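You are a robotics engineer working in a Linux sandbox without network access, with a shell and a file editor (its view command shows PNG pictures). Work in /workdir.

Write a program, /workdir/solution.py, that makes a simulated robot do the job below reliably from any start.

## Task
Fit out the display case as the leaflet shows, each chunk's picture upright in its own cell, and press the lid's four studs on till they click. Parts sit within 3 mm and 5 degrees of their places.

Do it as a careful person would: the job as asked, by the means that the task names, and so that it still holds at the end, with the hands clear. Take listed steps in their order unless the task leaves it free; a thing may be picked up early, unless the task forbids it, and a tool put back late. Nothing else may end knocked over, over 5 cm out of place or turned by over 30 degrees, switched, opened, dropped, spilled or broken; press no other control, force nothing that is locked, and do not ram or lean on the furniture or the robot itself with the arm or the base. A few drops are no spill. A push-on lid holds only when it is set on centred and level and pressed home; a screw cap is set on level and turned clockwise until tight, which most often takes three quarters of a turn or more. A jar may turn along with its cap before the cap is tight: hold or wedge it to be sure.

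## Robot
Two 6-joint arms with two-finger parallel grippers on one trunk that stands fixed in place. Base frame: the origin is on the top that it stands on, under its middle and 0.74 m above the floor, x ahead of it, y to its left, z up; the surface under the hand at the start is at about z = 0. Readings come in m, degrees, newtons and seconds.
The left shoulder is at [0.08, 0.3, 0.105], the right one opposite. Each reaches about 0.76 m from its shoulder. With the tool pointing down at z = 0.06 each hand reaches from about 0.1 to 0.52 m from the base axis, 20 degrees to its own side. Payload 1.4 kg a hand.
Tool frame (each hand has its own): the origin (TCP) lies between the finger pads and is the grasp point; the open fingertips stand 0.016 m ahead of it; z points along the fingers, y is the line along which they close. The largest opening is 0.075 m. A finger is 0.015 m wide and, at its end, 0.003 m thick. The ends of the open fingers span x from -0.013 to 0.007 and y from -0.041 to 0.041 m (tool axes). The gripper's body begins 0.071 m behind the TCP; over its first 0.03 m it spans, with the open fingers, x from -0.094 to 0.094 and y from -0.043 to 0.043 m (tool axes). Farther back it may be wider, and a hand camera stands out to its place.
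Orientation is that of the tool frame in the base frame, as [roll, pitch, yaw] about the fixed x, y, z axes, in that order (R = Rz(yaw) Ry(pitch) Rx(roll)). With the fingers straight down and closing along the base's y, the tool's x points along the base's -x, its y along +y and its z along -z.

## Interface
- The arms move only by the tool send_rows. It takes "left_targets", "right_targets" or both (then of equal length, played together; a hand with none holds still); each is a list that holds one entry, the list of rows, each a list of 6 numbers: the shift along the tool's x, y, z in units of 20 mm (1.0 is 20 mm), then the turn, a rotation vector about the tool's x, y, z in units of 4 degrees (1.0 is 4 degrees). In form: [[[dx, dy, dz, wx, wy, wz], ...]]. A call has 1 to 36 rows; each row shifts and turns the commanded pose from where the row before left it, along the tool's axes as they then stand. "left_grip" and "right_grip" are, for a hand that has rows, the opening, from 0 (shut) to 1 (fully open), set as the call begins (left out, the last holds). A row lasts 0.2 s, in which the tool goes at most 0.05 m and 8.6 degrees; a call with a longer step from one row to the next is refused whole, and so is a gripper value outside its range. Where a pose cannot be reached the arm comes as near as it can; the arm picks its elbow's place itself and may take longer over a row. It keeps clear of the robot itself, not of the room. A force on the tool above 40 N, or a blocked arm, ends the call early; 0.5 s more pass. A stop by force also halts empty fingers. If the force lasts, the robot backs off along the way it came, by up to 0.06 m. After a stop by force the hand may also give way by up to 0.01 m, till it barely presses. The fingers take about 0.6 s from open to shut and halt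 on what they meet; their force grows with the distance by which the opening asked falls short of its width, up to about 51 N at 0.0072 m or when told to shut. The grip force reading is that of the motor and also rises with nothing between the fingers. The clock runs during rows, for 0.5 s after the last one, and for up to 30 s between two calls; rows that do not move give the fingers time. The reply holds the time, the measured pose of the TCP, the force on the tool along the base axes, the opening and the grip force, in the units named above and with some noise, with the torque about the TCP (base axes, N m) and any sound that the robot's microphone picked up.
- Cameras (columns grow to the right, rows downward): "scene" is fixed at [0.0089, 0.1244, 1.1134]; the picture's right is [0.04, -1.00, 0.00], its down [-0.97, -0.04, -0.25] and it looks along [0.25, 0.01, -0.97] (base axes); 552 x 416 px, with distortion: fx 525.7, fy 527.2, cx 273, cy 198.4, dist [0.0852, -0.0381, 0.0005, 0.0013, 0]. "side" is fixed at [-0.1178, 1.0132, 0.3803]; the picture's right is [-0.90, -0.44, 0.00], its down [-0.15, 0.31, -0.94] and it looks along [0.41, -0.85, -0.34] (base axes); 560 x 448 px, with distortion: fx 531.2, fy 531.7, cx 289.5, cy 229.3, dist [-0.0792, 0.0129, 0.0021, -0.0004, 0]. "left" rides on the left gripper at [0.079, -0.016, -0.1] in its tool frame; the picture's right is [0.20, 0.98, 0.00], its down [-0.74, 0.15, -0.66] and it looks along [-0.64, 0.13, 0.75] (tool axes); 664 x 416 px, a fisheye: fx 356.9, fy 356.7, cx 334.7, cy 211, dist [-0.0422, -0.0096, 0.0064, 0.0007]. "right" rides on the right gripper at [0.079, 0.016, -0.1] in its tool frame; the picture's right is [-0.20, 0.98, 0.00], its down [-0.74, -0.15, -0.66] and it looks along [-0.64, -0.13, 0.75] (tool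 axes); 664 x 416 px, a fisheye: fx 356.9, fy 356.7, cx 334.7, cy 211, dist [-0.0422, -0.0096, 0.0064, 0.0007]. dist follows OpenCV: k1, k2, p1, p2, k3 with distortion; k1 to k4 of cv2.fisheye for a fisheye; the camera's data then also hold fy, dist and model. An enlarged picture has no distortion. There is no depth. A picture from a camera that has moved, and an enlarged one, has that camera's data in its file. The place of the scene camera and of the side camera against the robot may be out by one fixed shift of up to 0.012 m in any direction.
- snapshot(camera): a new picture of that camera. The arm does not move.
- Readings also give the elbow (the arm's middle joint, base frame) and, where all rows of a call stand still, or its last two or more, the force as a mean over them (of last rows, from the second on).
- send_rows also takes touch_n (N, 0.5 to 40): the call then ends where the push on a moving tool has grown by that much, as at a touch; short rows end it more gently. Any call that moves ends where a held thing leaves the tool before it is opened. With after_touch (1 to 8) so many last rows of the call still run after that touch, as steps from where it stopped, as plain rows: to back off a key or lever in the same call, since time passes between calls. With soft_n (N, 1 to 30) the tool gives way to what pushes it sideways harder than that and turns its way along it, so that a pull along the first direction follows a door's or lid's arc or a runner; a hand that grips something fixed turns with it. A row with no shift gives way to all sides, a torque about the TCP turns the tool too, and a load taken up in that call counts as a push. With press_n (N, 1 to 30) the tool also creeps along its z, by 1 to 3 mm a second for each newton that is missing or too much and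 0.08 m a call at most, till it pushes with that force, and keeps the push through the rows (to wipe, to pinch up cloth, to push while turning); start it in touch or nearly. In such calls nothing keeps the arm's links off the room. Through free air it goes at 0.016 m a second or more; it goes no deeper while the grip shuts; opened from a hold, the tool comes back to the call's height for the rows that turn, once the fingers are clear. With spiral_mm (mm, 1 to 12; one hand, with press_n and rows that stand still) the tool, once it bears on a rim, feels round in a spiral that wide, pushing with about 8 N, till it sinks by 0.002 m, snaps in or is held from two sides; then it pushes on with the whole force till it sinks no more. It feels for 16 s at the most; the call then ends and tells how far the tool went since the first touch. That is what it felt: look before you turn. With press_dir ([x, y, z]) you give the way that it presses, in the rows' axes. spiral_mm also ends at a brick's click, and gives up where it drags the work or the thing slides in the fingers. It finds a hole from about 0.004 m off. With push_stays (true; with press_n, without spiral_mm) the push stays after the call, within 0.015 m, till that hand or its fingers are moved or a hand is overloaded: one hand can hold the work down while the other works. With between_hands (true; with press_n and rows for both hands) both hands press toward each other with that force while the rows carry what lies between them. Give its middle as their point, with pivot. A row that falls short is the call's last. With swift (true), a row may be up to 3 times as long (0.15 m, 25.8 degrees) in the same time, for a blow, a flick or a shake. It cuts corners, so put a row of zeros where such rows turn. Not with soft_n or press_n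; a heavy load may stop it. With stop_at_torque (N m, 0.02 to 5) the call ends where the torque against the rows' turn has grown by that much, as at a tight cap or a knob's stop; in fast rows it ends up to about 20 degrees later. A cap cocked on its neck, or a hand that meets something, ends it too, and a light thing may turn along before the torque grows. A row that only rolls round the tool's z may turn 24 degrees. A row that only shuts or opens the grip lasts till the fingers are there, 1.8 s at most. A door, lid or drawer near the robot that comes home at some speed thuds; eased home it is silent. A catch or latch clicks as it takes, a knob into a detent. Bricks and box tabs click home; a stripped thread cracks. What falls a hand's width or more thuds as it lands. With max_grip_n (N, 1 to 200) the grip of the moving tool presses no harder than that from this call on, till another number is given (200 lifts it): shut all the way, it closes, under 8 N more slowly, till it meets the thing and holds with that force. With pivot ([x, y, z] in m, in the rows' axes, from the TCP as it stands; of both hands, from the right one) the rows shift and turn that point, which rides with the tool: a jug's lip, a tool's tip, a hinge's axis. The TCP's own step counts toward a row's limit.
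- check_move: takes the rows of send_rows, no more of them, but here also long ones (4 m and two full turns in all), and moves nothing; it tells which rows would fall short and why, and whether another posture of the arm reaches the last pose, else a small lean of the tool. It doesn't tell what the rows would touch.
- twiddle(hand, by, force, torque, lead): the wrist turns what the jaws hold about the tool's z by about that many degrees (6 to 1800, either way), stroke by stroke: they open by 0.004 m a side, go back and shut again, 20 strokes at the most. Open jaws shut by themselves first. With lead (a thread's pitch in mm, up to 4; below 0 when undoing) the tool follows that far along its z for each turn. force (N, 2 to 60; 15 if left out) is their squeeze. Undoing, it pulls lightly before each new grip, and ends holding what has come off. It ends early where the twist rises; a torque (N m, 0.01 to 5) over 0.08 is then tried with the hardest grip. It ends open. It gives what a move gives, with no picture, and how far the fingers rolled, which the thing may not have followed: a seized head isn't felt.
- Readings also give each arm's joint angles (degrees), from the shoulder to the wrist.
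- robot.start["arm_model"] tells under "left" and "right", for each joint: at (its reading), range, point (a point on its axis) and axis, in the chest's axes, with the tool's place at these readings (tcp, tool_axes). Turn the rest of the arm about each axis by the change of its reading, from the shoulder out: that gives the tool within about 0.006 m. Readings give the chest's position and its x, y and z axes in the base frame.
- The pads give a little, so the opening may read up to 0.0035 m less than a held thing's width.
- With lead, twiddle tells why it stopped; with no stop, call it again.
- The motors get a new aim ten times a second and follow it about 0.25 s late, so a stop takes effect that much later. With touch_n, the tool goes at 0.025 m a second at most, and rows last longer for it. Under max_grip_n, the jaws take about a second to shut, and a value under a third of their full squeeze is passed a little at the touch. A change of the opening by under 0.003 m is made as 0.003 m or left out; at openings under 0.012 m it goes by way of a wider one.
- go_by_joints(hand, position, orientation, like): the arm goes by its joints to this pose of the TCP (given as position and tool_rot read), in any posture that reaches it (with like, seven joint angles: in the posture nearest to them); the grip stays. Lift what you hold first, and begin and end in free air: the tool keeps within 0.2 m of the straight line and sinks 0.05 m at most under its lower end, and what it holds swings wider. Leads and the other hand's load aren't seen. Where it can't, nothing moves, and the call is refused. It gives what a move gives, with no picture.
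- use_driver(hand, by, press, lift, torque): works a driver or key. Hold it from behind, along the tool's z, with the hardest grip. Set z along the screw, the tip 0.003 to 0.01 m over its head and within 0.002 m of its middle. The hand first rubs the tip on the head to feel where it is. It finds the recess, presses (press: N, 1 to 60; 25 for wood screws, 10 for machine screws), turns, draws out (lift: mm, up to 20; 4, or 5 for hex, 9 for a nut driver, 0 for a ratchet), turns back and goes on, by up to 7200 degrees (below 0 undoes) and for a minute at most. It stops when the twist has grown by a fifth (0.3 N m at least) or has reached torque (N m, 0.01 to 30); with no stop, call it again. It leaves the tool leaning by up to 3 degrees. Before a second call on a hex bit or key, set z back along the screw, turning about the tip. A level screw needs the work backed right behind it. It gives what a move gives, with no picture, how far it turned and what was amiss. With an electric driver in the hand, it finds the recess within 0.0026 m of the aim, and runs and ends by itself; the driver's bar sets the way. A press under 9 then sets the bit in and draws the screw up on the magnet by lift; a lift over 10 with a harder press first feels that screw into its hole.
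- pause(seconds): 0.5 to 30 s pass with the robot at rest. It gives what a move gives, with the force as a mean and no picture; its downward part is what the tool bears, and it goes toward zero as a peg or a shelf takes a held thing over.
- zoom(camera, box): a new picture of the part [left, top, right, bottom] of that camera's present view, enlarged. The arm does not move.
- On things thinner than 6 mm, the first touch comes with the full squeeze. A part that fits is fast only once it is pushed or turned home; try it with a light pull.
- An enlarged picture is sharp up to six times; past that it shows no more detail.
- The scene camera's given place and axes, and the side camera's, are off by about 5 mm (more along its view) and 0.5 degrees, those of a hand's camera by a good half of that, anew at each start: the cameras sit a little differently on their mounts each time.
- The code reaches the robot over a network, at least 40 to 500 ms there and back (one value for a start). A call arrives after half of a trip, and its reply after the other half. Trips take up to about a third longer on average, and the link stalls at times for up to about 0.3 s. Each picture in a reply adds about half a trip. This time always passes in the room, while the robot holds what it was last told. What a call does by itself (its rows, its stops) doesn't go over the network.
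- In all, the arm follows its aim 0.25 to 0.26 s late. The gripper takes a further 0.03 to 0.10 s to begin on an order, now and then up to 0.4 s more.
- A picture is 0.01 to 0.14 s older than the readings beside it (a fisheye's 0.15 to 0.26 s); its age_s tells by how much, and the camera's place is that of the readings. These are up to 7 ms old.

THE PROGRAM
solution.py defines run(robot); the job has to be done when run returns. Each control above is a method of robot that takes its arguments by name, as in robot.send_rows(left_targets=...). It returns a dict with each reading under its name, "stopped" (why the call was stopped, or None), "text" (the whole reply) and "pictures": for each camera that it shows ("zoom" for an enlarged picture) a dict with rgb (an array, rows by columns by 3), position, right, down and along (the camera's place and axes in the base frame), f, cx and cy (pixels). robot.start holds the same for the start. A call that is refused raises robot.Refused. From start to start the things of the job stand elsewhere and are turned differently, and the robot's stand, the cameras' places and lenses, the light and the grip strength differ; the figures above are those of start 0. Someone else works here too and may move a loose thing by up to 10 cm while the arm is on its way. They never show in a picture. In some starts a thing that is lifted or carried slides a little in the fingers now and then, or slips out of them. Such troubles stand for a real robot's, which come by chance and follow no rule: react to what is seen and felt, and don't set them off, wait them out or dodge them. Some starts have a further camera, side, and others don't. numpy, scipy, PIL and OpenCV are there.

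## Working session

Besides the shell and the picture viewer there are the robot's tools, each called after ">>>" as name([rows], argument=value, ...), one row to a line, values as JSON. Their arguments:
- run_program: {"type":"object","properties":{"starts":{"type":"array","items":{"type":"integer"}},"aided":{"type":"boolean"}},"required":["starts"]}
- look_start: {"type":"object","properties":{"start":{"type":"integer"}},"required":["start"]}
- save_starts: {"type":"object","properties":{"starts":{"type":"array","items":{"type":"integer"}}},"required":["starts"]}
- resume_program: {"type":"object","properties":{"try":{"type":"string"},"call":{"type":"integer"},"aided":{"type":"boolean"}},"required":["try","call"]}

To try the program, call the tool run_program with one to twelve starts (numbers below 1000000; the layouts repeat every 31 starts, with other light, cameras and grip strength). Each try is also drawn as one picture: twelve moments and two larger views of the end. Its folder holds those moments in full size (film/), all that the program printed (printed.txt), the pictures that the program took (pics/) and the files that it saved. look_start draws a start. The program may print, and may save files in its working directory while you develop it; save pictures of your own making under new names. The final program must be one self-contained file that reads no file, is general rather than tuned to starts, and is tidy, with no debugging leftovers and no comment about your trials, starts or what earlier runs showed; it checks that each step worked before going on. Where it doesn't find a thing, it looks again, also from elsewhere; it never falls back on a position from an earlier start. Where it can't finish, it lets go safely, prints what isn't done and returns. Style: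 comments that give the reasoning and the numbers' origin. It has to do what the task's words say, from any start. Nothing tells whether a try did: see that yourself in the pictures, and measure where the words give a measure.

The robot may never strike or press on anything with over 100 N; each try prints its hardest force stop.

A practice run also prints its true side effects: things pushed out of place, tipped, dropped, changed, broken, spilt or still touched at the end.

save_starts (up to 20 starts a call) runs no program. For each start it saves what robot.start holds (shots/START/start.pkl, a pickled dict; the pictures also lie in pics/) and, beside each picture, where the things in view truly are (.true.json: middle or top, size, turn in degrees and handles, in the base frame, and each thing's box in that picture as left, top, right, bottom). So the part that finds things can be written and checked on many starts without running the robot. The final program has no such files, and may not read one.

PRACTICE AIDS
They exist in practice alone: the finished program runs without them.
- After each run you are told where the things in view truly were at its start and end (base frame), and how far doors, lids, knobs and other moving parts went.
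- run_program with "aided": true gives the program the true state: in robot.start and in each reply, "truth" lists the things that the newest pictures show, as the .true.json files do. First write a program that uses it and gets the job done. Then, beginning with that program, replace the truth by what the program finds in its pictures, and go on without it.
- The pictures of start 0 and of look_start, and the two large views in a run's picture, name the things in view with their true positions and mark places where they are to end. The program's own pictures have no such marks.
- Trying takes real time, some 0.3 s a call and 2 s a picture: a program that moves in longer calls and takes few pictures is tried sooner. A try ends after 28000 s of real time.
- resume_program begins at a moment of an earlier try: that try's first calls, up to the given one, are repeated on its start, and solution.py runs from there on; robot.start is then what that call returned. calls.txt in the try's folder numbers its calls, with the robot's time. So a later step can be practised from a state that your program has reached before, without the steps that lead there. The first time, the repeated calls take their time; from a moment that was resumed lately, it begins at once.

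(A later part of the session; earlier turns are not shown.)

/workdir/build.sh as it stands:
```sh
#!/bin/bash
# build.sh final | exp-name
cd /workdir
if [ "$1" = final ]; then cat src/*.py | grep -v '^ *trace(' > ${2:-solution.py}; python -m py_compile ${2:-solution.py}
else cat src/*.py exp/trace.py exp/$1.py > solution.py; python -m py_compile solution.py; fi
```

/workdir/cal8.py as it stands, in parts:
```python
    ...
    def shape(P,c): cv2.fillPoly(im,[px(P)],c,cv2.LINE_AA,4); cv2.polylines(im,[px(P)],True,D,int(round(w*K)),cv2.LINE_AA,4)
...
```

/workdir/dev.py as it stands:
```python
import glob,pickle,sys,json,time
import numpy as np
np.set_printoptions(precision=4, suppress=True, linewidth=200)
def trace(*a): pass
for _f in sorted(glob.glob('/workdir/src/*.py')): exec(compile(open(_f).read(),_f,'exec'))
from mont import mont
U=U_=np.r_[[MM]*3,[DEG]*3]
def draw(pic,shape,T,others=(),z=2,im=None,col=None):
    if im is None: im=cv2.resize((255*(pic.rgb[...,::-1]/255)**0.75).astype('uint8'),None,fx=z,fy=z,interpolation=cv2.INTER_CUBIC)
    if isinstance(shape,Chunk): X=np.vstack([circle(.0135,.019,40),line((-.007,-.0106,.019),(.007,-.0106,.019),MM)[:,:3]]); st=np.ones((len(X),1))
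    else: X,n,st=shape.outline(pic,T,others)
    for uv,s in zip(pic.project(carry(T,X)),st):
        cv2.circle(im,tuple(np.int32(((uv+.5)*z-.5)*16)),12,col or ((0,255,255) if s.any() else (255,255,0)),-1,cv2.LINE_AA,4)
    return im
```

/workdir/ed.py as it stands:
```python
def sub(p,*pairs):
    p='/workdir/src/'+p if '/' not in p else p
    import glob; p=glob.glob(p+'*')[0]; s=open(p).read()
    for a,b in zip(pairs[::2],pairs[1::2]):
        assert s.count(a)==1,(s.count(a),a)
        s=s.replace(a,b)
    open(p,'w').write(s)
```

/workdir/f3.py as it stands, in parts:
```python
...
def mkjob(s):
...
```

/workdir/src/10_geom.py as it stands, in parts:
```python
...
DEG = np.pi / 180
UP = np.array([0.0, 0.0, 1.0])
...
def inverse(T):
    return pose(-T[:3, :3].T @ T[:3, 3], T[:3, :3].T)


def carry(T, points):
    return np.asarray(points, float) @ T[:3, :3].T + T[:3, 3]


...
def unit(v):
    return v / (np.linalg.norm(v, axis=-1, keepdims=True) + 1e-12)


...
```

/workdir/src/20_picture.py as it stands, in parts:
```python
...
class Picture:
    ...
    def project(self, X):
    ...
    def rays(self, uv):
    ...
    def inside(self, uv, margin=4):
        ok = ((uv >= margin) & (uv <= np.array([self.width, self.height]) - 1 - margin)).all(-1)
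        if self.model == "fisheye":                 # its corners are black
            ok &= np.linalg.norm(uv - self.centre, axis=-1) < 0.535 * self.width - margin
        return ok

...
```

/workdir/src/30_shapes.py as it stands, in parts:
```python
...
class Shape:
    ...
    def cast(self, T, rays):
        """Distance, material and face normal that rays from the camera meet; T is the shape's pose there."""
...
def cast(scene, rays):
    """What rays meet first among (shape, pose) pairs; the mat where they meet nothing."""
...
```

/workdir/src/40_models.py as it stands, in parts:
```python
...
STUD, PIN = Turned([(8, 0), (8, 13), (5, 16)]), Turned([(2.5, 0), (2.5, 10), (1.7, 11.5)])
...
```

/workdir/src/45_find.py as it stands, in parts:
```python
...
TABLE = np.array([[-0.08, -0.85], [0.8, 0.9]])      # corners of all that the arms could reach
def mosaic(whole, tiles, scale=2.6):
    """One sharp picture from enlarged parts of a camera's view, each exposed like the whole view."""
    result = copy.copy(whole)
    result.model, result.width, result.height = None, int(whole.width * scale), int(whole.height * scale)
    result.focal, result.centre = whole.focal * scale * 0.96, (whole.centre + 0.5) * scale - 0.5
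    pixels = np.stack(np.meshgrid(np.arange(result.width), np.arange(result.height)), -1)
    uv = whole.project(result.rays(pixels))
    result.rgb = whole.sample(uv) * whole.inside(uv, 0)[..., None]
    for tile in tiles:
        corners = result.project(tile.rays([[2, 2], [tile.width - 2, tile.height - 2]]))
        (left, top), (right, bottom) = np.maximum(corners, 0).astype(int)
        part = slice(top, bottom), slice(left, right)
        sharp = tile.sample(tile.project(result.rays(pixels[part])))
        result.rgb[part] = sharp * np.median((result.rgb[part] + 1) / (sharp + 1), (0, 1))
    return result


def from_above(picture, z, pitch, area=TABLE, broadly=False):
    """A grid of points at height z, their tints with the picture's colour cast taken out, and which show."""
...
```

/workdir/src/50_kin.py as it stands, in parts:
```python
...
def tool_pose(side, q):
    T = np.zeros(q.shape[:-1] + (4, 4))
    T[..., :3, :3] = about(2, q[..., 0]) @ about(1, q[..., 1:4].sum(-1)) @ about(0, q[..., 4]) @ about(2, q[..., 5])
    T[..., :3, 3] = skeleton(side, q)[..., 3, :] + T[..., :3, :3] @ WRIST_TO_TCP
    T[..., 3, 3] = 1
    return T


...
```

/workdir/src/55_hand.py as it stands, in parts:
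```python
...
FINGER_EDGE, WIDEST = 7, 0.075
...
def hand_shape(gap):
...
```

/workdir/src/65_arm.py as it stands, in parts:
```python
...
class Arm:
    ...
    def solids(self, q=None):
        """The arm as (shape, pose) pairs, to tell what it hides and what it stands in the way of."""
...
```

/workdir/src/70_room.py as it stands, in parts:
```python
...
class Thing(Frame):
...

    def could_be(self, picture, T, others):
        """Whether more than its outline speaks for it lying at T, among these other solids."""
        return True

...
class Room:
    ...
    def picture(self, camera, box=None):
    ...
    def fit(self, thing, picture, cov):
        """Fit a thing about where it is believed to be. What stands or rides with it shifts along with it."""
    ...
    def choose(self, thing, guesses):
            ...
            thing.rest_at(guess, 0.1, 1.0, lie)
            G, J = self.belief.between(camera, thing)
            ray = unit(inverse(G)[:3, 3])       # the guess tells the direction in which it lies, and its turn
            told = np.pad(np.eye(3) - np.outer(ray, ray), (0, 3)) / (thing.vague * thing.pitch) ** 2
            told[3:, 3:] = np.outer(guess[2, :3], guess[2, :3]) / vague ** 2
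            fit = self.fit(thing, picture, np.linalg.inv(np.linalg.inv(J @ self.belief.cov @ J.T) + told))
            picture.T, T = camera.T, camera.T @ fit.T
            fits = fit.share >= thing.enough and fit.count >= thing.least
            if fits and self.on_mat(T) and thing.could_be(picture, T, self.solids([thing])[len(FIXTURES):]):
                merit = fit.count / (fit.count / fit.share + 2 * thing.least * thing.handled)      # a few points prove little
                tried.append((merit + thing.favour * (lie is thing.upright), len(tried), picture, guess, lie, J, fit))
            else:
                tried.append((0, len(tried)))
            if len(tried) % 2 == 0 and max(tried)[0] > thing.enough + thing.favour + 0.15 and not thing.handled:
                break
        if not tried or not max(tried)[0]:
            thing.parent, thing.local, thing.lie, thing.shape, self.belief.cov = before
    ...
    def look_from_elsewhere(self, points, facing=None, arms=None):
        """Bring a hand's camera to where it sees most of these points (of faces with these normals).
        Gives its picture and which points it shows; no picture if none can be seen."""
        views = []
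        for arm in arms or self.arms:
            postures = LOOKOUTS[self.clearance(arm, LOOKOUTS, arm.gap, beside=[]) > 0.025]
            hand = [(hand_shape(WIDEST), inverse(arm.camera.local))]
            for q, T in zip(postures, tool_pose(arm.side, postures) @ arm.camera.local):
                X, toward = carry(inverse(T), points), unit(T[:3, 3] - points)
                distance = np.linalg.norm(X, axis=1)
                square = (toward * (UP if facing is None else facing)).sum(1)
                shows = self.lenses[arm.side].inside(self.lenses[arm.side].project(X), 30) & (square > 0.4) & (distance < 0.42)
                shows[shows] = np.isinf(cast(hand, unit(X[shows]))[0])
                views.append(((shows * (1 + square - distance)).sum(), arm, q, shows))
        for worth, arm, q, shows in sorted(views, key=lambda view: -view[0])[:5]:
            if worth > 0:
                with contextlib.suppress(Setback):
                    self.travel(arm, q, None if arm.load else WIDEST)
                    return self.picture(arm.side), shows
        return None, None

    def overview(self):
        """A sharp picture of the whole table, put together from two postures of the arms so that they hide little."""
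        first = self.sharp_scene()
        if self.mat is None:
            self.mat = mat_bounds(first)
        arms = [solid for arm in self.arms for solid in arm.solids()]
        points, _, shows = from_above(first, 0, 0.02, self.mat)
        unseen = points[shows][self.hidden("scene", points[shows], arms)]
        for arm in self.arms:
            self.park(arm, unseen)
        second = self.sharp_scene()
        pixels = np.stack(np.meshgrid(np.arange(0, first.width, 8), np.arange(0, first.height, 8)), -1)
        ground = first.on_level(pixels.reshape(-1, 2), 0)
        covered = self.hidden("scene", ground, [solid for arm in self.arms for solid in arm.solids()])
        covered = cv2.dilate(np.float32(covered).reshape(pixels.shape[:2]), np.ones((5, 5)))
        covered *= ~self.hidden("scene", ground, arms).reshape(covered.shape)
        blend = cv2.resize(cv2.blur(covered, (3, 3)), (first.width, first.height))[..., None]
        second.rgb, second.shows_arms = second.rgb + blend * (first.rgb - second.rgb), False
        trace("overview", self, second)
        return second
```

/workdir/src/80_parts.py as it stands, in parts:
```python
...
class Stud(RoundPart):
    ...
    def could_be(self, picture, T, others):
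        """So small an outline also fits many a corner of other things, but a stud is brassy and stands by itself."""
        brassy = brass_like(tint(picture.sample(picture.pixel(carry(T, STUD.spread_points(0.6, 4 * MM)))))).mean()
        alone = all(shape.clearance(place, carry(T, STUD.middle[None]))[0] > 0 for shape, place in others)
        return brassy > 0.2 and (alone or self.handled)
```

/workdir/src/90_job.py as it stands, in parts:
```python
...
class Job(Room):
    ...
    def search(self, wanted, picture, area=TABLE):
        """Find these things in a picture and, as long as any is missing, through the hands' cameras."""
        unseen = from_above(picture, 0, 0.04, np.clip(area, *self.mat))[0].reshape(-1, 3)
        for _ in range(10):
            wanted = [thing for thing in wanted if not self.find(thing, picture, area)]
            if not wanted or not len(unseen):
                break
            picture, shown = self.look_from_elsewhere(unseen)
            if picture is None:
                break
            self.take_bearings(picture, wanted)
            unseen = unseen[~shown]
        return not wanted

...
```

View /workdir/v/a.png

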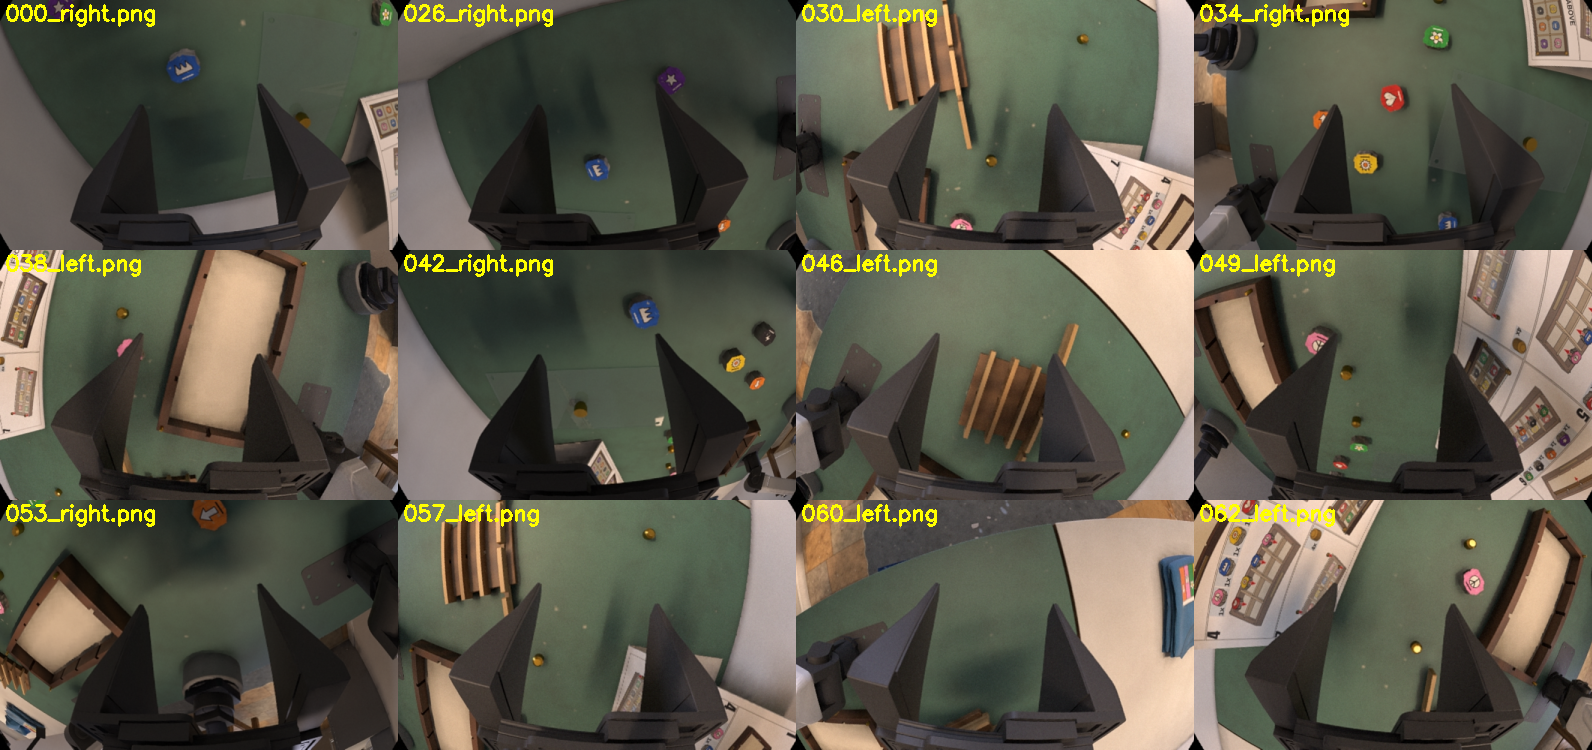

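```bash
cd /workdir && python - <<'E'
from ed import sub
sub('70','''            hand = [(hand_shape(WIDEST), inverse(arm.camera.local))]
            for q, T in zip(postures, tool_pose(arm.side, postures) @ arm.camera.local):
                X, toward = carry(inverse(T), points), unit(T[:3, 3] - points)
                distance = np.linalg.norm(X, axis=1)
                square = (toward * (UP if facing is None else facing)).sum(1)
                shows = self.lenses[arm.side].inside(self.lenses[arm.side].project(X), 30) & (square > 0.4) & (distance < 0.42)
                shows[shows] = np.isinf(cast(hand, unit(X[shows]))[0])
''','''            lens, hand = self.lenses[arm.side], [(hand_shape(WIDEST), inverse(arm.camera.local))]
            pixels = lens.grid(8)       # to show whole, a small part must lie some 24 pixels clear of the fingers
            free = np.isinf(cast(hand, lens.rays(pixels.reshape(-1, 2)))[0]).reshape(pixels.shape[:2])
            free = cv2.erode(np.uint8(free), np.ones((7, 7))).T
            for q, T in zip(postures, tool_pose(arm.side, postures) @ arm.camera.local):
                X, toward = carry(inverse(T), points), unit(T[:3, 3] - points)
                uv, distance = lens.project(X), np.linalg.norm(X, axis=1)
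                square = (toward * (UP if facing is None else facing)).sum(1)
                shows = lens.inside(uv, 30) & (square > 0.4) & (distance < 0.42)
                shows[shows] = free[tuple(np.int32(uv[shows].T / 8))]
''','''        pixels = np.stack(np.meshgrid(np.arange(0, first.width, 8), np.arange(0, first.height, 8)), -1)
''','''        pixels = first.grid(8)
''','''    def could_be(self, picture, T, others):
        """Whether more than its outline speaks for it lying at T, among these other solids."""''','''    def could_be(self, picture, T, share, others):
        """Whether it may truly lie at T, among these other solids, if that share of its outline shows there."""''',
'thing.could_be(picture, T, self.solids','thing.could_be(picture, T, fit.share, self.solids')
sub('45','''    pixels = np.stack(np.meshgrid(np.arange(result.width), np.arange(result.height)), -1)
''','''    pixels = result.grid(1)
''')
sub('80','''    def could_be(self, picture, T, others):''','''    def could_be(self, picture, T, share, others):''',
'''carry(T, STUD.middle[None]))[0] > 0 for shape, place in others)
        return brassy > 0.2 and (alone or self.handled)''','''carry(T, STUD.middle[None]))[0] > 0.012 for shape, place in others)
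        return brassy > 0.2 and (self.handled or (alone and (picture.camera == "scene" or share > 0.75)))''')
sub('90','from_above(picture, 0, 0.04, np.clip','from_above(picture, 0, 0.03, np.clip')
E
cat src/20_picture.py | sed -n 10,80p
```

```text
class Picture:
    """A picture with its lens. Points are in the camera's frame; T is the camera's pose."""

    def __init__(self, data, camera=None):
        self.camera, self.shows_arms = camera, True
        self.rgb = cv2.GaussianBlur(data["rgb"].astype(np.float32), (0, 0), 0.7)
        self.height, self.width = self.rgb.shape[:2]
        self.focal = np.array([data["f"], data.get("fy", data["f"])])
        self.centre = np.array([data["cx"], data["cy"]]) - 0.5      # given from the first pixel's corner
        self.model, self.dist = data.get("model"), data.get("dist")
        u, _, v = np.linalg.svd(np.c_[data["right"], data["down"], data["along"]])
        self.T = pose(data["position"], u @ v)

    def _bend(self, t):
        k, t2 = self.dist, t * t
        return 1 + t2 * (k[0] + t2 * (k[1] + t2 * (k[2] + t2 * k[3])))

    def _distort(self, ab):
        k, a, b = self.dist, ab[..., 0], ab[..., 1]
        r2 = np.minimum(a * a + b * b, 2.2)         # the polynomial folds back far outside the picture
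        s = 1 + r2 * (k[0] + r2 * (k[1] + r2 * k[4]))
        return np.stack([a * s + 2 * k[2] * a * b + k[3] * (r2 + 2 * a * a),
                         b * s + k[2] * (r2 + 2 * b * b) + 2 * k[3] * a * b], -1)

    def project(self, X):
        X = np.asarray(X, float)
        if self.model == "fisheye":
            r = np.hypot(X[..., 0], X[..., 1]) + 1e-12
            t = np.arctan2(r, X[..., 2])
            ab = X[..., :2] * (t * self._bend(t) / r)[..., None]
        else:
            ab = X[..., :2] / np.maximum(X[..., 2:], 1e-3)
            if self.model == "radial":
                ab = self._distort(ab)
        return ab * self.focal + self.centre

    def rays(self, uv):
        seen = (np.asarray(uv, float) - self.centre) / self.focal
        if self.model == "fisheye":
            t = r = np.linalg.norm(seen, axis=-1, keepdims=True) + 1e-12
            for _ in range(5):
                t = r / self._bend(t)
            return np.concatenate([seen / r * np.sin(t), np.cos(t)], -1)
        ab = seen
        if self.model == "radial":
            for _ in range(6):
                ab = ab + seen - self._distort(ab)
        return unit(np.concatenate([ab, np.ones_like(ab[..., :1])], -1))

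    def pixel(self, points):
        """Where points of the room appear."""
        return self.project(carry(inverse(self.T), points))

    def on_level(self, uv, z):
        """The points of the room at height z that appear at these pixels."""
        d = self.rays(uv) @ self.T[:3, :3].T
        return self.T[:3, 3] + d * (z - self.T[2, 3]) / np.minimum(d[..., 2:], -1e-3)

    def inside(self, uv, margin=4):
        ok = ((uv >= margin) & (uv <= np.array([self.width, self.height]) - 1 - margin)).all(-1)
        if self.model == "fisheye":                 # its corners are black
            ok &= np.linalg.norm(uv - self.centre, axis=-1) < 0.535 * self.width - margin
        return ok

    def sample(self, uv, image=None):
        grid = np.clip(uv, -1e4, 1e4).astype(np.float32).reshape(len(uv), -1, 2)
        image = self.rgb if image is None else image
        values = cv2.remap(image, grid, None, cv2.INTER_LINEAR, borderMode=cv2.BORDER_REPLICATE)
        return values.reshape(uv.shape[:-1] + image.shape[2:])
```

```bash
cd /workdir && python - <<'E'
from ed import sub
sub('20','''    def inside(self, uv, margin=4):''','''    def grid(self, pitch):
        return np.stack(np.meshgrid(np.arange(0, self.width, pitch), np.arange(0, self.height, pitch)), -1)

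    def inside(self, uv, margin=4):''')
E
./build.sh e5; cat > /tmp/t.py <<'E'
from f3 import *
job,miss=mkjob(80); print(miss)
job.travel=lambda *a: print('travel',a[1]/DEG); job.picture=lambda *a: 1
t=time.time(); u=from_above(job.m,0,0.03,np.clip(TABLE,*job.mat))[0].reshape(-1,3)
for k in range(10):
    _,s=job.look_from_elsewhere(u); u=u[~s]; print(len(u),time.time()-t)
E
export OMP_NUM_THREADS=1; PYTHONPATH=.:$PYTHONPATH python /tmp/t.py | tr '\n' ' '
```

```text
['stud 4'] travel [  0.     -10.363  111.7809  78.5821 -30.      90.    ] 995 0.1590709686279297 travel [ 39.      31.0414  62.7158  86.2428  30.     -90.    ] 884 0.3059120178222656 travel [-13.     -10.363  111.7809  78.5821  30.     -90.    ] 775 0.4513435363769531 travel [ 26.     -10.363  111.7809  78.5821 -30.      90.    ] 670 0.5898482799530029 travel [ 13.      31.0414  62.7158  86.2428  30.     -90.    ] 572 0.721304178237915 travel [-26.      31.0414  62.7158  86.2428 -30.      90.    ] 496 0.848517656326294 travel [ 91.     -10.363  111.7809  78.5821   0.     -90.    ] 425 0.9713594913482666 travel [ 13.      31.0414  62.7158  86.2428 -30.      90.    ] 366 1.0911061763763428 travel [13.      9.2589 92.356  78.385   0.     90.    ] 308 1.2087793350219727 travel [ 52.      31.0414  62.7158  86.2428  30.     -90.    ] 261 1.3247051239013672 
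```

```bash
cd /workdir && python - <<'E'
from ed import sub
sub('90','''        for _ in range(10):
            wanted =''','''        for _ in range(15):
            wanted =''')
E
./build.sh e5
```

```text
(no output)
```

>>> run_program(starts=[76,87,88,89,90,91,92,93,94,95,96,97], aided=true)

```text
start 76: the program ran to its end; ended at 1328 s after 566 calls; force stops 0; side effects: none; picture: runs/039_start76/film.png
truly, at the start (base frame, m): display case middle [0.272, 0.114, 0.024], turned -171.0 degrees; long divider middle [0.344, 0.558, 0.019], turned -100.0 degrees; short divider middle [0.249, 0.575, 0.019], turned -100.0 degrees; short divider middle [0.281, 0.569, 0.019], turned -100.0 degrees; short divider middle [0.312, 0.564, 0.019], turned -100.0 degrees; red painted chunk middle [0.116, -0.187, 0.01], turned 157.0 degrees; yellow painted chunk middle [0.325, -0.289, 0.01], turned -47.0 degrees; blue painted chunk middle [0.288, -0.071, 0.01], turned 102.0 degrees; pink painted chunk middle [0.182, -0.135, 0.01], turned 158.0 degrees; green painted chunk middle [0.153, -0.283, 0.01], turned -39.0 degrees; black painted chunk middle [0.277, -0.126, 0.01], turned -93.0 degrees; orange painted chunk middle [0.204, -0.044, 0.01], turned 148.0 degrees; purple painted chunk middle [0.259, 0.29, 0.01], turned -89.0 degrees; clear lid middle [0.546, -0.145, 0.012], turned 155.0 degrees; press stud middle [0.325, 0.315, 0.008], turned -9.0 degrees; press stud middle [0.425, 0.266, 0.008], turned -1.0 degrees
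truly, at the end (base frame, m): display case middle [0.269, 0.116, 0.024], turned -171.0 degrees; long divider middle [0.269, 0.116, 0.022], turned -171.0 degrees; short divider middle [0.202, 0.106, 0.022], turned 99.0 degrees; short divider middle [0.336, 0.127, 0.022], turned 99.0 degrees; short divider middle [0.269, 0.116, 0.022], turned 99.0 degrees; red painted chunk middle [0.375, 0.102, 0.018], turned -171.0 degrees; yellow painted chunk middle [0.307, 0.091, 0.018], turned -171.0 degrees; blue painted chunk middle [0.241, 0.081, 0.018], turned -171.0 degrees; pink painted chunk middle [0.173, 0.069, 0.018], turned -171.0 degrees; green painted chunk middle [0.364, 0.162, 0.018], turned -171.0 degrees; black painted chunk middle [0.298, 0.151, 0.018], turned -170.0 degrees; orange painted chunk middle [0.231, 0.141, 0.018], turned -170.0 degrees; purple painted chunk middle [0.164, 0.13, 0.018], turned -171.0 degrees; clear lid middle [0.269, 0.117, 0.048], turned -171.0 degrees; press stud middle [0.396, 0.202, 0.048], turned -151.0 degrees; press stud middle [0.122, 0.158, 0.048], turned 70.0 degrees
The display case is fitted out and its studs have clicked.

start 87: the program ran to its end; ended at 1208 s after 579 calls; force stops 0; side effects: none; picture: runs/039_start87/film.png
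truly, at the start (base frame, m): display case middle [0.359, 0.214, 0.024], turned -95.0 degrees; long divider middle [0.262, 0.529, 0.019], turned -106.0 degrees; short divider middle [0.169, 0.555, 0.019], turned -106.0 degrees; short divider middle [0.2, 0.547, 0.019], turned -106.0 degrees; short divider middle [0.231, 0.538, 0.019], turned -106.0 degrees; red painted chunk middle [0.141, -0.176, 0.01], turned 51.0 degrees; yellow painted chunk middle [0.206, 0.145, 0.01], turned 113.0 degrees; blue painted chunk middle [0.211, -0.2, 0.01], turned -79.0 degrees; pink painted chunk middle [0.093, 0.005, 0.01], turned 0.0 degrees; green painted chunk middle [0.259, -0.033, 0.01], turned 44.0 degrees; black painted chunk middle [0.315, -0.107, 0.01], turned 78.0 degrees; orange painted chunk middle [0.184, -0.276, 0.01], turned -27.0 degrees; purple painted chunk middle [0.229, -0.094, 0.01], turned -145.0 degrees; clear lid middle [0.468, -0.124, 0.012], turned -81.0 degrees; press stud middle [0.634, 0.599, 0.008], turned -45.0 degrees; press stud middle [0.501, 0.328, 0.008], turned -156.0 degrees
truly, at the end (base frame, m): display case middle [0.359, 0.214, 0.024], turned -95.0 degrees; long divider middle [0.359, 0.214, 0.022], turned 85.0 degrees; short divider middle [0.352, 0.146, 0.022], turned 175.0 degrees; short divider middle [0.365, 0.282, 0.022], turned 175.0 degrees; short divider middle [0.359, 0.214, 0.022], turned 175.0 degrees; red painted chunk middle [0.399, 0.313, 0.018], turned -96.0 degrees; yellow painted chunk middle [0.392, 0.246, 0.018], turned -95.0 degrees; blue painted chunk middle [0.387, 0.178, 0.018], turned -95.0 degrees; pink painted chunk middle [0.381, 0.111, 0.018], turned -95.0 degrees; green painted chunk middle [0.338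, 0.319, 0.018], turned -95.0 degrees; black painted chunk middle [0.331, 0.252, 0.018], turned -95.0 degrees; orange painted chunk middle [0.325, 0.183, 0.018], turned -96.0 degrees; purple painted chunk middle [0.319, 0.114, 0.018], turned -95.0 degrees; clear lid middle [0.359, 0.214, 0.048], turned -95.0 degrees; press stud middle [0.281, 0.082, 0.048], turned 122.0 degrees; press stud middle [0.437, 0.346, 0.048], turned -147.0 degrees
The display case is fitted out and its studs have clicked.

start 88: the program ran to its end; ended at 1616 s after 740 calls; force stops 0; side effects: none; picture: runs/039_start88/film.png
truly, at the start (base frame, m): display case middle [0.301, 0.147, 0.024], turned -1.0 degrees; long divider middle [0.384, 0.382, 0.019], turned -113.0 degrees; short divider middle [0.295, 0.419, 0.019], turned -113.0 degrees; short divider middle [0.325, 0.407, 0.019], turned -113.0 degrees; short divider middle [0.354, 0.395, 0.019], turned -113.0 degrees; red painted chunk middle [0.307, -0.077, 0.01], turned -103.0 degrees; yellow painted chunk middle [0.221, -0.145, 0.01], turned -152.0 degrees; blue painted chunk middle [0.347, -0.229, 0.01], turned -176.0 degrees; pink painted chunk middle [0.299, 0.001, 0.01], turned -156.0 degrees; green painted chunk middle [0.171, -0.251, 0.01], turned 22.0 degrees; black painted chunk middle [0.29, -0.259, 0.01], turned 164.0 degrees; orange painted chunk middle [0.236, -0.036, 0.01], turned 98.0 degrees; purple painted chunk middle [0.152, -0.048, 0.01], turned 132.0 degrees; clear lid middle [0.546, -0.068, 0.012], turned 11.0 degrees; press stud middle [0.264, 0.561, 0.008], turned -77.0 degrees; press stud middle [0.28, 0.297, 0.008], turned 129.0 degrees
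truly, at the end (base frame, m): display case middle [0.302, 0.141, 0.024], turned -2.0 degrees; long divider middle [0.302, 0.141, 0.022], turned 178.0 degrees; short divider middle [0.37, 0.139, 0.022], turned 88.0 degrees; short divider middle [0.234, 0.144, 0.022], turned 88.0 degrees; short divider middle [0.302, 0.141, 0.022], turned 88.0 degrees; red painted chunk middle [0.201, 0.175, 0.018], turned -2.0 degrees; yellow painted chunk middle [0.269, 0.174, 0.018], turned -1.0 degrees; blue painted chunk middle [0.336, 0.172, 0.018], turned -3.0 degrees; pink painted chunk middle [0.404, 0.17, 0.018], turned -2.0 degrees; green painted chunk middle [0.199, 0.113, 0.018], turned -3.0 degrees; black painted chunk middle [0.266, 0.111, 0.018], turned -2.0 degrees; orange painted chunk middle [0.334, 0.111, 0.018], turned -2.0 degrees; purple painted chunk middle [0.403, 0.106, 0.018], turned -2.0 degrees; clear lid middle [0.302, 0.141, 0.048], turned -2.0 degrees; press stud middle [0.37, 0.071, 0.048], turned -5.0 degrees; press stud middle [0.165, 0.211, 0.048], turned 109.0 degrees
Giving up: the stud 4 did not click.
Not fitted: stud 4

start 89: the program ran to its end; ended at 1209 s after 605 calls; force stops 0; side effects: none; picture: runs/039_start89/film.png
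truly, at the start (base frame, m): display case middle [0.306, 0.116, 0.024], turned 9.0 degrees; long divider middle [0.319, 0.394, 0.019], turned -73.0 degrees; short divider middle [0.227, 0.366, 0.019], turned -73.0 degrees; short divider middle [0.257, 0.375, 0.019], turned -73.0 degrees; short divider middle [0.288, 0.385, 0.019], turned -73.0 degrees; red painted chunk middle [0.252, -0.109, 0.01], turned 163.0 degrees; yellow painted chunk middle [0.398, -0.308, 0.01], turned -171.0 degrees; blue painted chunk middle [0.207, -0.034, 0.01], turned -84.0 degrees; pink painted chunk middle [0.438, -0.084, 0.01], turned -162.0 degrees; green painted chunk middle [0.084, -0.121, 0.01], turned -147.0 degrees; black painted chunk middle [0.156, -0.269, 0.01], turned 151.0 degrees; orange painted chunk middle [0.194, -0.205, 0.01], turned -105.0 degrees; purple painted chunk middle [0.346, -0.138, 0.01], turned 123.0 degrees; clear lid middle [0.56, -0.318, 0.012], turned -72.0 degrees; press stud middle [0.464, 0.607, 0.008], turned -94.0 degrees; press stud middle [0.389, 0.431, 0.008], turned 51.0 degrees
truly, at the end (base frame, m): display case middle [0.306, 0.114, 0.024], turned 10.0 degrees; long divider middle [0.306, 0.114, 0.022], turned 10.0 degrees; short divider middle [0.373, 0.126, 0.022], turned -80.0 degrees; short divider middle [0.239, 0.103, 0.022], turned -80.0 degrees; short divider middle [0.306, 0.114, 0.022], turned -80.0 degrees; red painted chunk middle [0.2, 0.127, 0.018], turned 11.0 degrees; yellow painted chunk middle [0.268, 0.139, 0.018], turned 10.0 degrees; blue painted chunk middle [0.334, 0.151, 0.018], turned 10.0 degrees; pink painted chunk middle [0.402, 0.163, 0.018], turned 10.0 degrees; green painted chunk middle [0.213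, 0.067, 0.018], turned 10.0 degrees; black painted chunk middle [0.277, 0.079, 0.018], turned 10.0 degrees; orange painted chunk middle [0.346, 0.09, 0.018], turned 10.0 degrees; purple painted chunk middle [0.412, 0.102, 0.018], turned 10.0 degrees; clear lid middle [0.306, 0.114, 0.048], turned 10.0 degrees; press stud middle [0.432, 0.201, 0.048], turned -127.0 degrees; press stud middle [0.18, 0.026, 0.048], turned -75.0 degrees
The display case is fitted out and its studs have clicked.

start 90: the program ran to its end; ended at 1063 s after 573 calls; force stops 0; side effects: none; picture: runs/039_start90/film.png
truly, at the start (base frame, m): display case middle [0.338, 0.2, 0.024], turned -90.0 degrees; long divider middle [0.318, 0.584, 0.019], turned -67.0 degrees; short divider middle [0.23, 0.546, 0.019], turned -67.0 degrees; short divider middle [0.26, 0.559, 0.019], turned -67.0 degrees; short divider middle [0.289, 0.572, 0.019], turned -67.0 degrees; red painted chunk middle [0.132, 0.081, 0.01], turned -36.0 degrees; yellow painted chunk middle [0.268, -0.153, 0.01], turned -120.0 degrees; blue painted chunk middle [0.338, 0.0, 0.01], turned 75.0 degrees; pink painted chunk middle [0.227, 0.299, 0.01], turned 21.0 degrees; green painted chunk middle [0.436, -0.175, 0.01], turned -94.0 degrees; black painted chunk middle [0.101, -0.179, 0.01], turned 73.0 degrees; orange painted chunk middle [0.299, -0.085, 0.01], turned 79.0 degrees; purple painted chunk middle [0.484, 0.103, 0.01], turned 40.0 degrees; clear lid middle [0.576, -0.123, 0.012], turned -92.0 degrees; press stud middle [0.444, 0.364, 0.008], turned 68.0 degrees; press stud middle [0.287, 0.412, 0.008], turned 53.0 degrees
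truly, at the end (base frame, m): display case middle [0.338, 0.2, 0.024], turned -90.0 degrees; long divider middle [0.338, 0.2, 0.022], turned -90.0 degrees; short divider middle [0.338, 0.132, 0.022], turned -180.0 degrees; short divider middle [0.337, 0.268, 0.022], turned -180.0 degrees; short divider middle [0.338, 0.2, 0.022], turned -180.0 degrees; red painted chunk middle [0.369, 0.302, 0.018], turned -90.0 degrees; yellow painted chunk middle [0.368, 0.234, 0.018], turned -90.0 degrees; blue painted chunk middle [0.37, 0.166, 0.018], turned -89.0 degrees; pink painted chunk middle [0.371, 0.099, 0.018], turned -89.0 degrees; green painted chunk middle [0.305, 0.302, 0.018], turned -90.0 degrees; black painted chunk middle [0.307, 0.233, 0.018], turned -89.0 degrees; orange painted chunk middle [0.308, 0.166, 0.018], turned -89.0 degrees; purple painted chunk middle [0.308, 0.098, 0.018], turned -89.0 degrees; clear lid middle [0.339, 0.201, 0.048], turned -90.0 degrees; press stud middle [0.402, 0.34, 0.048], turned 39.0 degrees; press stud middle [0.274, 0.061, 0.048], turned -36.0 degrees
The display case is fitted out and its studs have clicked.

start 91: the program ran to its end; ended at 1533 s after 655 calls; force stops 0; side effects: none; picture: runs/039_start91/film.png
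truly, at the start (base frame, m): display case middle [0.351, 0.208, 0.024], turned -87.0 degrees; long divider middle [0.425, 0.555, 0.019], turned -95.0 degrees; short divider middle [0.329, 0.564, 0.019], turned -95.0 degrees; short divider middle [0.361, 0.561, 0.019], turned -95.0 degrees; short divider middle [0.393, 0.558, 0.019], turned -95.0 degrees; red painted chunk middle [0.451, -0.232, 0.01], turned 151.0 degrees; yellow painted chunk middle [0.215, 0.075, 0.01], turned -155.0 degrees; blue painted chunk middle [0.167, -0.106, 0.01], turned -9.0 degrees; pink painted chunk middle [0.475, 0.151, 0.01], turned 6.0 degrees; green painted chunk middle [0.148, -0.176, 0.01], turned -111.0 degrees; black painted chunk middle [0.205, -0.291, 0.01], turned -19.0 degrees; orange painted chunk middle [0.298, -0.275, 0.01], turned 60.0 degrees; purple painted chunk middle [0.328, -0.077, 0.01], turned -139.0 degrees; clear lid middle [0.556, -0.083, 0.012], turned -10.0 degrees; press stud middle [0.365, 0.444, 0.008], turned 167.0 degrees; press stud middle [0.245, 0.332, 0.008], turned -23.0 degrees
truly, at the end (base frame, m): display case middle [0.349, 0.206, 0.024], turned -87.0 degrees; long divider middle [0.349, 0.206, 0.022], turned 93.0 degrees; short divider middle [0.353, 0.138, 0.022], turned -177.0 degrees; short divider middle [0.346, 0.274, 0.022], turned -177.0 degrees; short divider middle [0.349, 0.206, 0.022], turned -177.0 degrees; red painted chunk middle [0.374, 0.309, 0.018], turned -87.0 degrees; yellow painted chunk middle [0.379, 0.242, 0.018], turned -87.0 degrees; blue painted chunk middle [0.382, 0.175, 0.018], turned -88.0 degrees; pink painted chunk middle [0.387, 0.107, 0.018], turned -87.0 degrees; green painted chunk middle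 [0.313, 0.308, 0.018], turned -87.0 degrees; black painted chunk middle [0.316, 0.238, 0.018], turned -87.0 degrees; orange painted chunk middle [0.32, 0.171, 0.018], turned -87.0 degrees; purple painted chunk middle [0.324, 0.103, 0.018], turned -87.0 degrees; clear lid middle [0.348, 0.206, 0.048], turned 93.0 degrees; press stud middle [0.421, 0.071, 0.048], turned 110.0 degrees; press stud middle [0.277, 0.342, 0.048], turned -140.0 degrees
The display case is fitted out and its studs have clicked.

start 92: the program ran to its end; ended at 1029 s after 556 calls; force stops 0; side effects: none; picture: runs/039_start92/film.png
truly, at the start (base frame, m): display case middle [0.345, 0.159, 0.024], turned -87.0 degrees; long divider middle [0.359, 0.463, 0.019], turned -68.0 degrees; short divider middle [0.27, 0.428, 0.019], turned -68.0 degrees; short divider middle [0.3, 0.44, 0.019], turned -68.0 degrees; short divider middle [0.329, 0.452, 0.019], turned -68.0 degrees; red painted chunk middle [0.176, -0.067, 0.01], turned 76.0 degrees; yellow painted chunk middle [0.221, 0.178, 0.01], turned -109.0 degrees; blue painted chunk middle [0.215, -0.23, 0.01], turned -12.0 degrees; pink painted chunk middle [0.228, 0.0, 0.01], turned 59.0 degrees; green painted chunk middle [0.121, 0.155, 0.01], turned 139.0 degrees; black painted chunk middle [0.169, -0.18, 0.01], turned 0.0 degrees; orange painted chunk middle [0.204, 0.081, 0.01], turned 10.0 degrees; purple painted chunk middle [0.299, -0.038, 0.01], turned 113.0 degrees; clear lid middle [0.522, -0.188, 0.012], turned 135.0 degrees; press stud middle [0.452, 0.33, 0.008], turned 176.0 degrees; press stud middle [0.498, 0.28, 0.008], turned 119.0 degrees
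truly, at the end (base frame, m): display case middle [0.346, 0.158, 0.024], turned -87.0 degrees; long divider middle [0.346, 0.158, 0.022], turned -87.0 degrees; short divider middle [0.349, 0.091, 0.022], turned 3.0 degrees; short divider middle [0.342, 0.226, 0.022], turned 3.0 degrees; short divider middle [0.346, 0.158, 0.022], turned 3.0 degrees; red painted chunk middle [0.372, 0.263, 0.018], turned -88.0 degrees; yellow painted chunk middle [0.374, 0.193, 0.018], turned -87.0 degrees; blue painted chunk middle [0.379, 0.127, 0.018], turned -87.0 degrees; pink painted chunk middle [0.382, 0.059, 0.018], turned -87.0 degrees; green painted chunk middle [0.309, 0.258, 0.018], turned -88.0 degrees; black painted chunk middle [0.314, 0.191, 0.018], turned -87.0 degrees; orange painted chunk middle [0.316, 0.124, 0.018], turned -87.0 degrees; purple painted chunk middle [0.32, 0.055, 0.018], turned -87.0 degrees; clear lid middle [0.346, 0.159, 0.048], turned 93.0 degrees; press stud middle [0.418, 0.023, 0.048], turned 151.0 degrees; press stud middle [0.274, 0.294, 0.048], turned 33.0 degrees
The display case is fitted out and its studs have clicked.

start 93: the program ran to its end; ended at 1600 s after 721 calls; force stops 0; side effects: none; picture: runs/039_start93/film.png
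truly, at the start (base frame, m): display case middle [0.363, 0.103, 0.024], turned -176.0 degrees; long divider middle [0.249, 0.432, 0.019], turned -110.0 degrees; short divider middle [0.159, 0.465, 0.019], turned -110.0 degrees; short divider middle [0.189, 0.454, 0.019], turned -110.0 degrees; short divider middle [0.219, 0.443, 0.019], turned -110.0 degrees; red painted chunk middle [0.191, 0.226, 0.01], turned -88.0 degrees; yellow painted chunk middle [0.093, 0.0, 0.01], turned 175.0 degrees; blue painted chunk middle [0.348, -0.129, 0.01], turned 149.0 degrees; pink painted chunk middle [0.434, 0.325, 0.01], turned 30.0 degrees; green painted chunk middle [0.15, -0.174, 0.01], turned 97.0 degrees; black painted chunk middle [0.329, -0.037, 0.01], turned 19.0 degrees; orange painted chunk middle [0.321, -0.21, 0.01], turned -28.0 degrees; purple painted chunk middle [0.228, -0.159, 0.01], turned 4.0 degrees; clear lid middle [0.559, -0.132, 0.012], turned -2.0 degrees; press stud middle [0.098, 0.561, 0.008], turned 155.0 degrees; press stud middle [0.407, 0.451, 0.008], turned -112.0 degrees
truly, at the end (base frame, m): display case middle [0.365, 0.103, 0.024], turned -176.0 degrees; long divider middle [0.365, 0.104, 0.022], turned -176.0 degrees; short divider middle [0.297, 0.099, 0.022], turned 94.0 degrees; short divider middle [0.433, 0.107, 0.022], turned 94.0 degrees; short divider middle [0.365, 0.103, 0.022], turned 93.0 degrees; red painted chunk middle [0.467, 0.078, 0.018], turned -177.0 degrees; yellow painted chunk middle [0.401, 0.075, 0.018], turned -176.0 degrees; blue painted chunk middle [0.333, 0.07, 0.018], turned -176.0 degrees; pink painted chunk middle [0.264, 0.066, 0.018], turned -176.0 degrees; green painted chunk middle [0.464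, 0.14, 0.018], turned -177.0 degrees; black painted chunk middle [0.398, 0.136, 0.018], turned -176.0 degrees; orange painted chunk middle [0.329, 0.132, 0.018], turned -176.0 degrees; purple painted chunk middle [0.263, 0.128, 0.018], turned -176.0 degrees; clear lid middle [0.365, 0.104, 0.048], turned 4.0 degrees; press stud middle [0.507, 0.047, 0.048], turned 128.0 degrees; press stud middle [0.222, 0.16, 0.048], turned 177.0 degrees
The display case is fitted out and its studs have clicked.

start 94: the program ran to its end; ended at 1249 s after 613 calls; force stops 0; side effects: none; picture: runs/039_start94/film.png
truly, at the start (base frame, m): display case middle [0.324, 0.163, 0.024], turned 95.0 degrees; long divider middle [0.276, 0.564, 0.019], turned -72.0 degrees; short divider middle [0.185, 0.535, 0.019], turned -72.0 degrees; short divider middle [0.215, 0.545, 0.019], turned -72.0 degrees; short divider middle [0.246, 0.555, 0.019], turned -72.0 degrees; red painted chunk middle [0.346, -0.095, 0.01], turned 104.0 degrees; yellow painted chunk middle [0.403, -0.307, 0.01], turned 31.0 degrees; blue painted chunk middle [0.127, -0.156, 0.01], turned -120.0 degrees; pink painted chunk middle [0.147, 0.204, 0.01], turned 130.0 degrees; green painted chunk middle [0.461, 0.051, 0.01], turned -102.0 degrees; black painted chunk middle [0.097, 0.061, 0.01], turned -80.0 degrees; orange painted chunk middle [0.376, -0.229, 0.01], turned 106.0 degrees; purple painted chunk middle [0.182, 0.075, 0.01], turned -81.0 degrees; clear lid middle [0.557, -0.104, 0.012], turned -175.0 degrees; press stud middle [0.46, 0.257, 0.008], turned 160.0 degrees; press stud middle [0.172, 0.362, 0.008], turned 110.0 degrees
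truly, at the end (base frame, m): display case middle [0.324, 0.163, 0.024], turned 95.0 degrees; long divider middle [0.324, 0.162, 0.022], turned 95.0 degrees; short divider middle [0.317, 0.23, 0.022], turned -175.0 degrees; short divider middle [0.331, 0.095, 0.022], turned -175.0 degrees; short divider middle [0.324, 0.163, 0.022], turned -174.0 degrees; red painted chunk middle [0.303, 0.057, 0.018], turned 96.0 degrees; yellow painted chunk middle [0.295, 0.126, 0.018], turned 96.0 degrees; blue painted chunk middle [0.29, 0.193, 0.018], turned 95.0 degrees; pink painted chunk middle [0.283, 0.26, 0.018], turned 96.0 degrees; green painted chunk middle [0.364, 0.064, 0.018], turned 95.0 degrees; black painted chunk middle [0.357, 0.132, 0.018], turned 96.0 degrees; orange painted chunk middle [0.35, 0.199, 0.018], turned 96.0 degrees; purple painted chunk middle [0.343, 0.266, 0.018], turned 95.0 degrees; clear lid middle [0.324, 0.163, 0.048], turned -84.0 degrees; press stud middle [0.273, 0.018, 0.048], turned -106.0 degrees; press stud middle [0.376, 0.307, 0.048], turned -21.0 degrees
The display case is fitted out and its studs have clicked.

start 95: the program ran to its end; ended at 1263 s after 642 calls; force stops 1, the hardest at 51 N; side effects: none; picture: runs/039_start95/film.png
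truly, at the start (base frame, m): display case middle [0.325, -0.19, 0.024], turned 101.0 degrees; long divider middle [0.336, 0.135, 0.019], turned -72.0 degrees; short divider middle [0.245, 0.105, 0.019], turned -72.0 degrees; short divider middle [0.275, 0.115, 0.019], turned -72.0 degrees; short divider middle [0.306, 0.125, 0.019], turned -72.0 degrees; red painted chunk middle [0.277, -0.436, 0.01], turned -55.0 degrees; yellow painted chunk middle [0.095, -0.608, 0.01], turned -172.0 degrees; blue painted chunk middle [0.333, -0.546, 0.01], turned -15.0 degrees; pink painted chunk middle [0.177, -0.464, 0.01], turned 157.0 degrees; green painted chunk middle [0.125, -0.353, 0.01], turned 84.0 degrees; black painted chunk middle [0.468, -0.327, 0.01], turned 15.0 degrees; orange painted chunk middle [0.521, -0.574, 0.01], turned -161.0 degrees; purple painted chunk middle [0.436, -0.656, 0.01], turned 129.0 degrees; clear lid middle [0.529, -0.454, 0.012], turned -177.0 degrees; press stud middle [0.218, 0.009, 0.008], turned 19.0 degrees; press stud middle [0.141, -0.047, 0.008], turned -63.0 degrees
truly, at the end (base frame, m): display case middle [0.332, -0.189, 0.024], turned 101.0 degrees; long divider middle [0.332, -0.189, 0.022], turned -78.0 degrees; short divider middle [0.318, -0.122, 0.022], turned -168.0 degrees; short divider middle [0.345, -0.256, 0.022], turned -168.0 degrees; short divider middle [0.332, -0.189, 0.022], turned -168.0 degrees; red painted chunk middle [0.318, -0.295, 0.018], turned 102.0 degrees; yellow painted chunk middle [0.306, -0.229, 0.018], turned 102.0 degrees; blue painted chunk middle [0.292, -0.163, 0.018], turned 101.0 degrees; pink painted chunk middle [0.28, -0.096, 0.018], turned 102.0 degrees; green painted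 chunk middle [0.378, -0.283, 0.018], turned 101.0 degrees; black painted chunk middle [0.367, -0.217, 0.018], turned 102.0 degrees; orange painted chunk middle [0.353, -0.149, 0.018], turned 102.0 degrees; purple painted chunk middle [0.34, -0.083, 0.018], turned 101.0 degrees; clear lid middle [0.332, -0.189, 0.048], turned -79.0 degrees; press stud middle [0.423, -0.312, 0.048], turned -44.0 degrees; press stud middle [0.296, -0.338, 0.048], turned 80.0 degrees
The display case is fitted out and its studs have clicked.

start 96: the program ran to its end; ended at 1154 s after 562 calls; force stops 0; side effects: none; picture: runs/039_start96/film.png
truly, at the start (base frame, m): display case middle [0.329, 0.183, 0.024], turned 47.0 degrees; long divider middle [0.358, 0.52, 0.019], turned -90.0 degrees; short divider middle [0.262, 0.52, 0.019], turned -90.0 degrees; short divider middle [0.294, 0.52, 0.019], turned -90.0 degrees; short divider middle [0.326, 0.52, 0.019], turned -90.0 degrees; red painted chunk middle [0.217, -0.201, 0.01], turned 177.0 degrees; yellow painted chunk middle [0.333, -0.162, 0.01], turned -55.0 degrees; blue painted chunk middle [0.266, -0.124, 0.01], turned 14.0 degrees; pink painted chunk middle [0.345, -0.345, 0.01], turned -103.0 degrees; green painted chunk middle [0.212, -0.269, 0.01], turned 17.0 degrees; black painted chunk middle [0.321, -0.025, 0.01], turned 51.0 degrees; orange painted chunk middle [0.173, -0.093, 0.01], turned 142.0 degrees; purple painted chunk middle [0.254, -0.03, 0.01], turned -106.0 degrees; clear lid middle [0.528, -0.166, 0.012], turned -126.0 degrees; press stud middle [0.45, 0.398, 0.008], turned 136.0 degrees; press stud middle [0.324, 0.685, 0.008], turned -68.0 degrees
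truly, at the end (base frame, m): display case middle [0.328, 0.182, 0.024], turned 47.0 degrees; long divider middle [0.329, 0.182, 0.022], turned 47.0 degrees; short divider middle [0.375, 0.232, 0.022], turned 137.0 degrees; short divider middle [0.283, 0.132, 0.022], turned 137.0 degrees; short divider middle [0.329, 0.182, 0.022], turned 137.0 degrees; red painted chunk middle [0.235, 0.13, 0.018], turned 47.0 degrees; yellow painted chunk middle [0.283, 0.179, 0.018], turned 47.0 degrees; blue painted chunk middle [0.329, 0.228, 0.018], turned 47.0 degrees; pink painted chunk middle [0.375, 0.278, 0.018], turned 48.0 degrees; green painted chunk middle [0.282, 0.087, 0.018], turned 47.0 degrees; black painted chunk middle [0.328, 0.137, 0.018], turned 48.0 degrees; orange painted chunk middle [0.374, 0.187, 0.018], turned 48.0 degrees; purple painted chunk middle [0.42, 0.237, 0.018], turned 47.0 degrees; clear lid middle [0.328, 0.183, 0.048], turned -133.0 degrees; press stud middle [0.375, 0.328, 0.048], turned -88.0 degrees; press stud middle [0.186, 0.124, 0.048], turned -7.0 degrees
The display case is fitted out and its studs have clicked.

start 97: the program ran to its end; ended at 1157 s after 582 calls; force stops 0; side effects: none; picture: runs/039_start97/film.png
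truly, at the start (base frame, m): display case middle [0.281, 0.072, 0.024], turned 0.0 degrees; long divider middle [0.338, 0.357, 0.019], turned -90.0 degrees; short divider middle [0.242, 0.357, 0.019], turned -90.0 degrees; short divider middle [0.274, 0.357, 0.019], turned -90.0 degrees; short divider middle [0.306, 0.357, 0.019], turned -90.0 degrees; red painted chunk middle [0.181, -0.285, 0.01], turned 78.0 degrees; yellow painted chunk middle [0.294, -0.105, 0.01], turned -62.0 degrees; blue painted chunk middle [0.178, -0.457, 0.01], turned 153.0 degrees; pink painted chunk middle [0.304, -0.382, 0.01], turned 127.0 degrees; green painted chunk middle [0.352, -0.516, 0.01], turned 100.0 degrees; black painted chunk middle [0.283, -0.169, 0.01], turned -16.0 degrees; orange painted chunk middle [0.277, -0.536, 0.01], turned 30.0 degrees; purple painted chunk middle [0.174, -0.165, 0.01], turned -126.0 degrees; clear lid middle [0.559, -0.336, 0.012], turned 129.0 degrees; press stud middle [0.304, 0.182, 0.008], turned -127.0 degrees; press stud middle [0.446, 0.234, 0.008], turned 18.0 degrees
truly, at the end (base frame, m): display case middle [0.284, 0.067, 0.024], turned -1.0 degrees; long divider middle [0.284, 0.067, 0.022], turned -1.0 degrees; short divider middle [0.352, 0.065, 0.022], turned -92.0 degrees; short divider middle [0.216, 0.068, 0.022], turned -91.0 degrees; short divider middle [0.284, 0.066, 0.022], turned -92.0 degrees; red painted chunk middle [0.183, 0.101, 0.018], turned -3.0 degrees; yellow painted chunk middle [0.251, 0.098, 0.018], turned 2.0 degrees; blue painted chunk middle [0.319, 0.093, 0.018], turned -5.0 degrees; pink painted chunk middle [0.386, 0.093, 0.018], turned -2.0 degrees; green painted chunk middle [0.18, 0.041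, 0.018], turned -1.0 degrees; black painted chunk middle [0.249, 0.038, 0.018], turned -1.0 degrees; orange painted chunk middle [0.316, 0.037, 0.018], turned -2.0 degrees; purple painted chunk middle [0.383, 0.034, 0.018], turned -1.0 degrees; clear lid middle [0.285, 0.066, 0.048], turned 179.0 degrees; press stud middle [0.143, 0.005, 0.048], turned 142.0 degrees; press stud middle [0.425, 0.128, 0.048], turned 4.0 degrees
The display case is fitted out and its studs have clicked.
```

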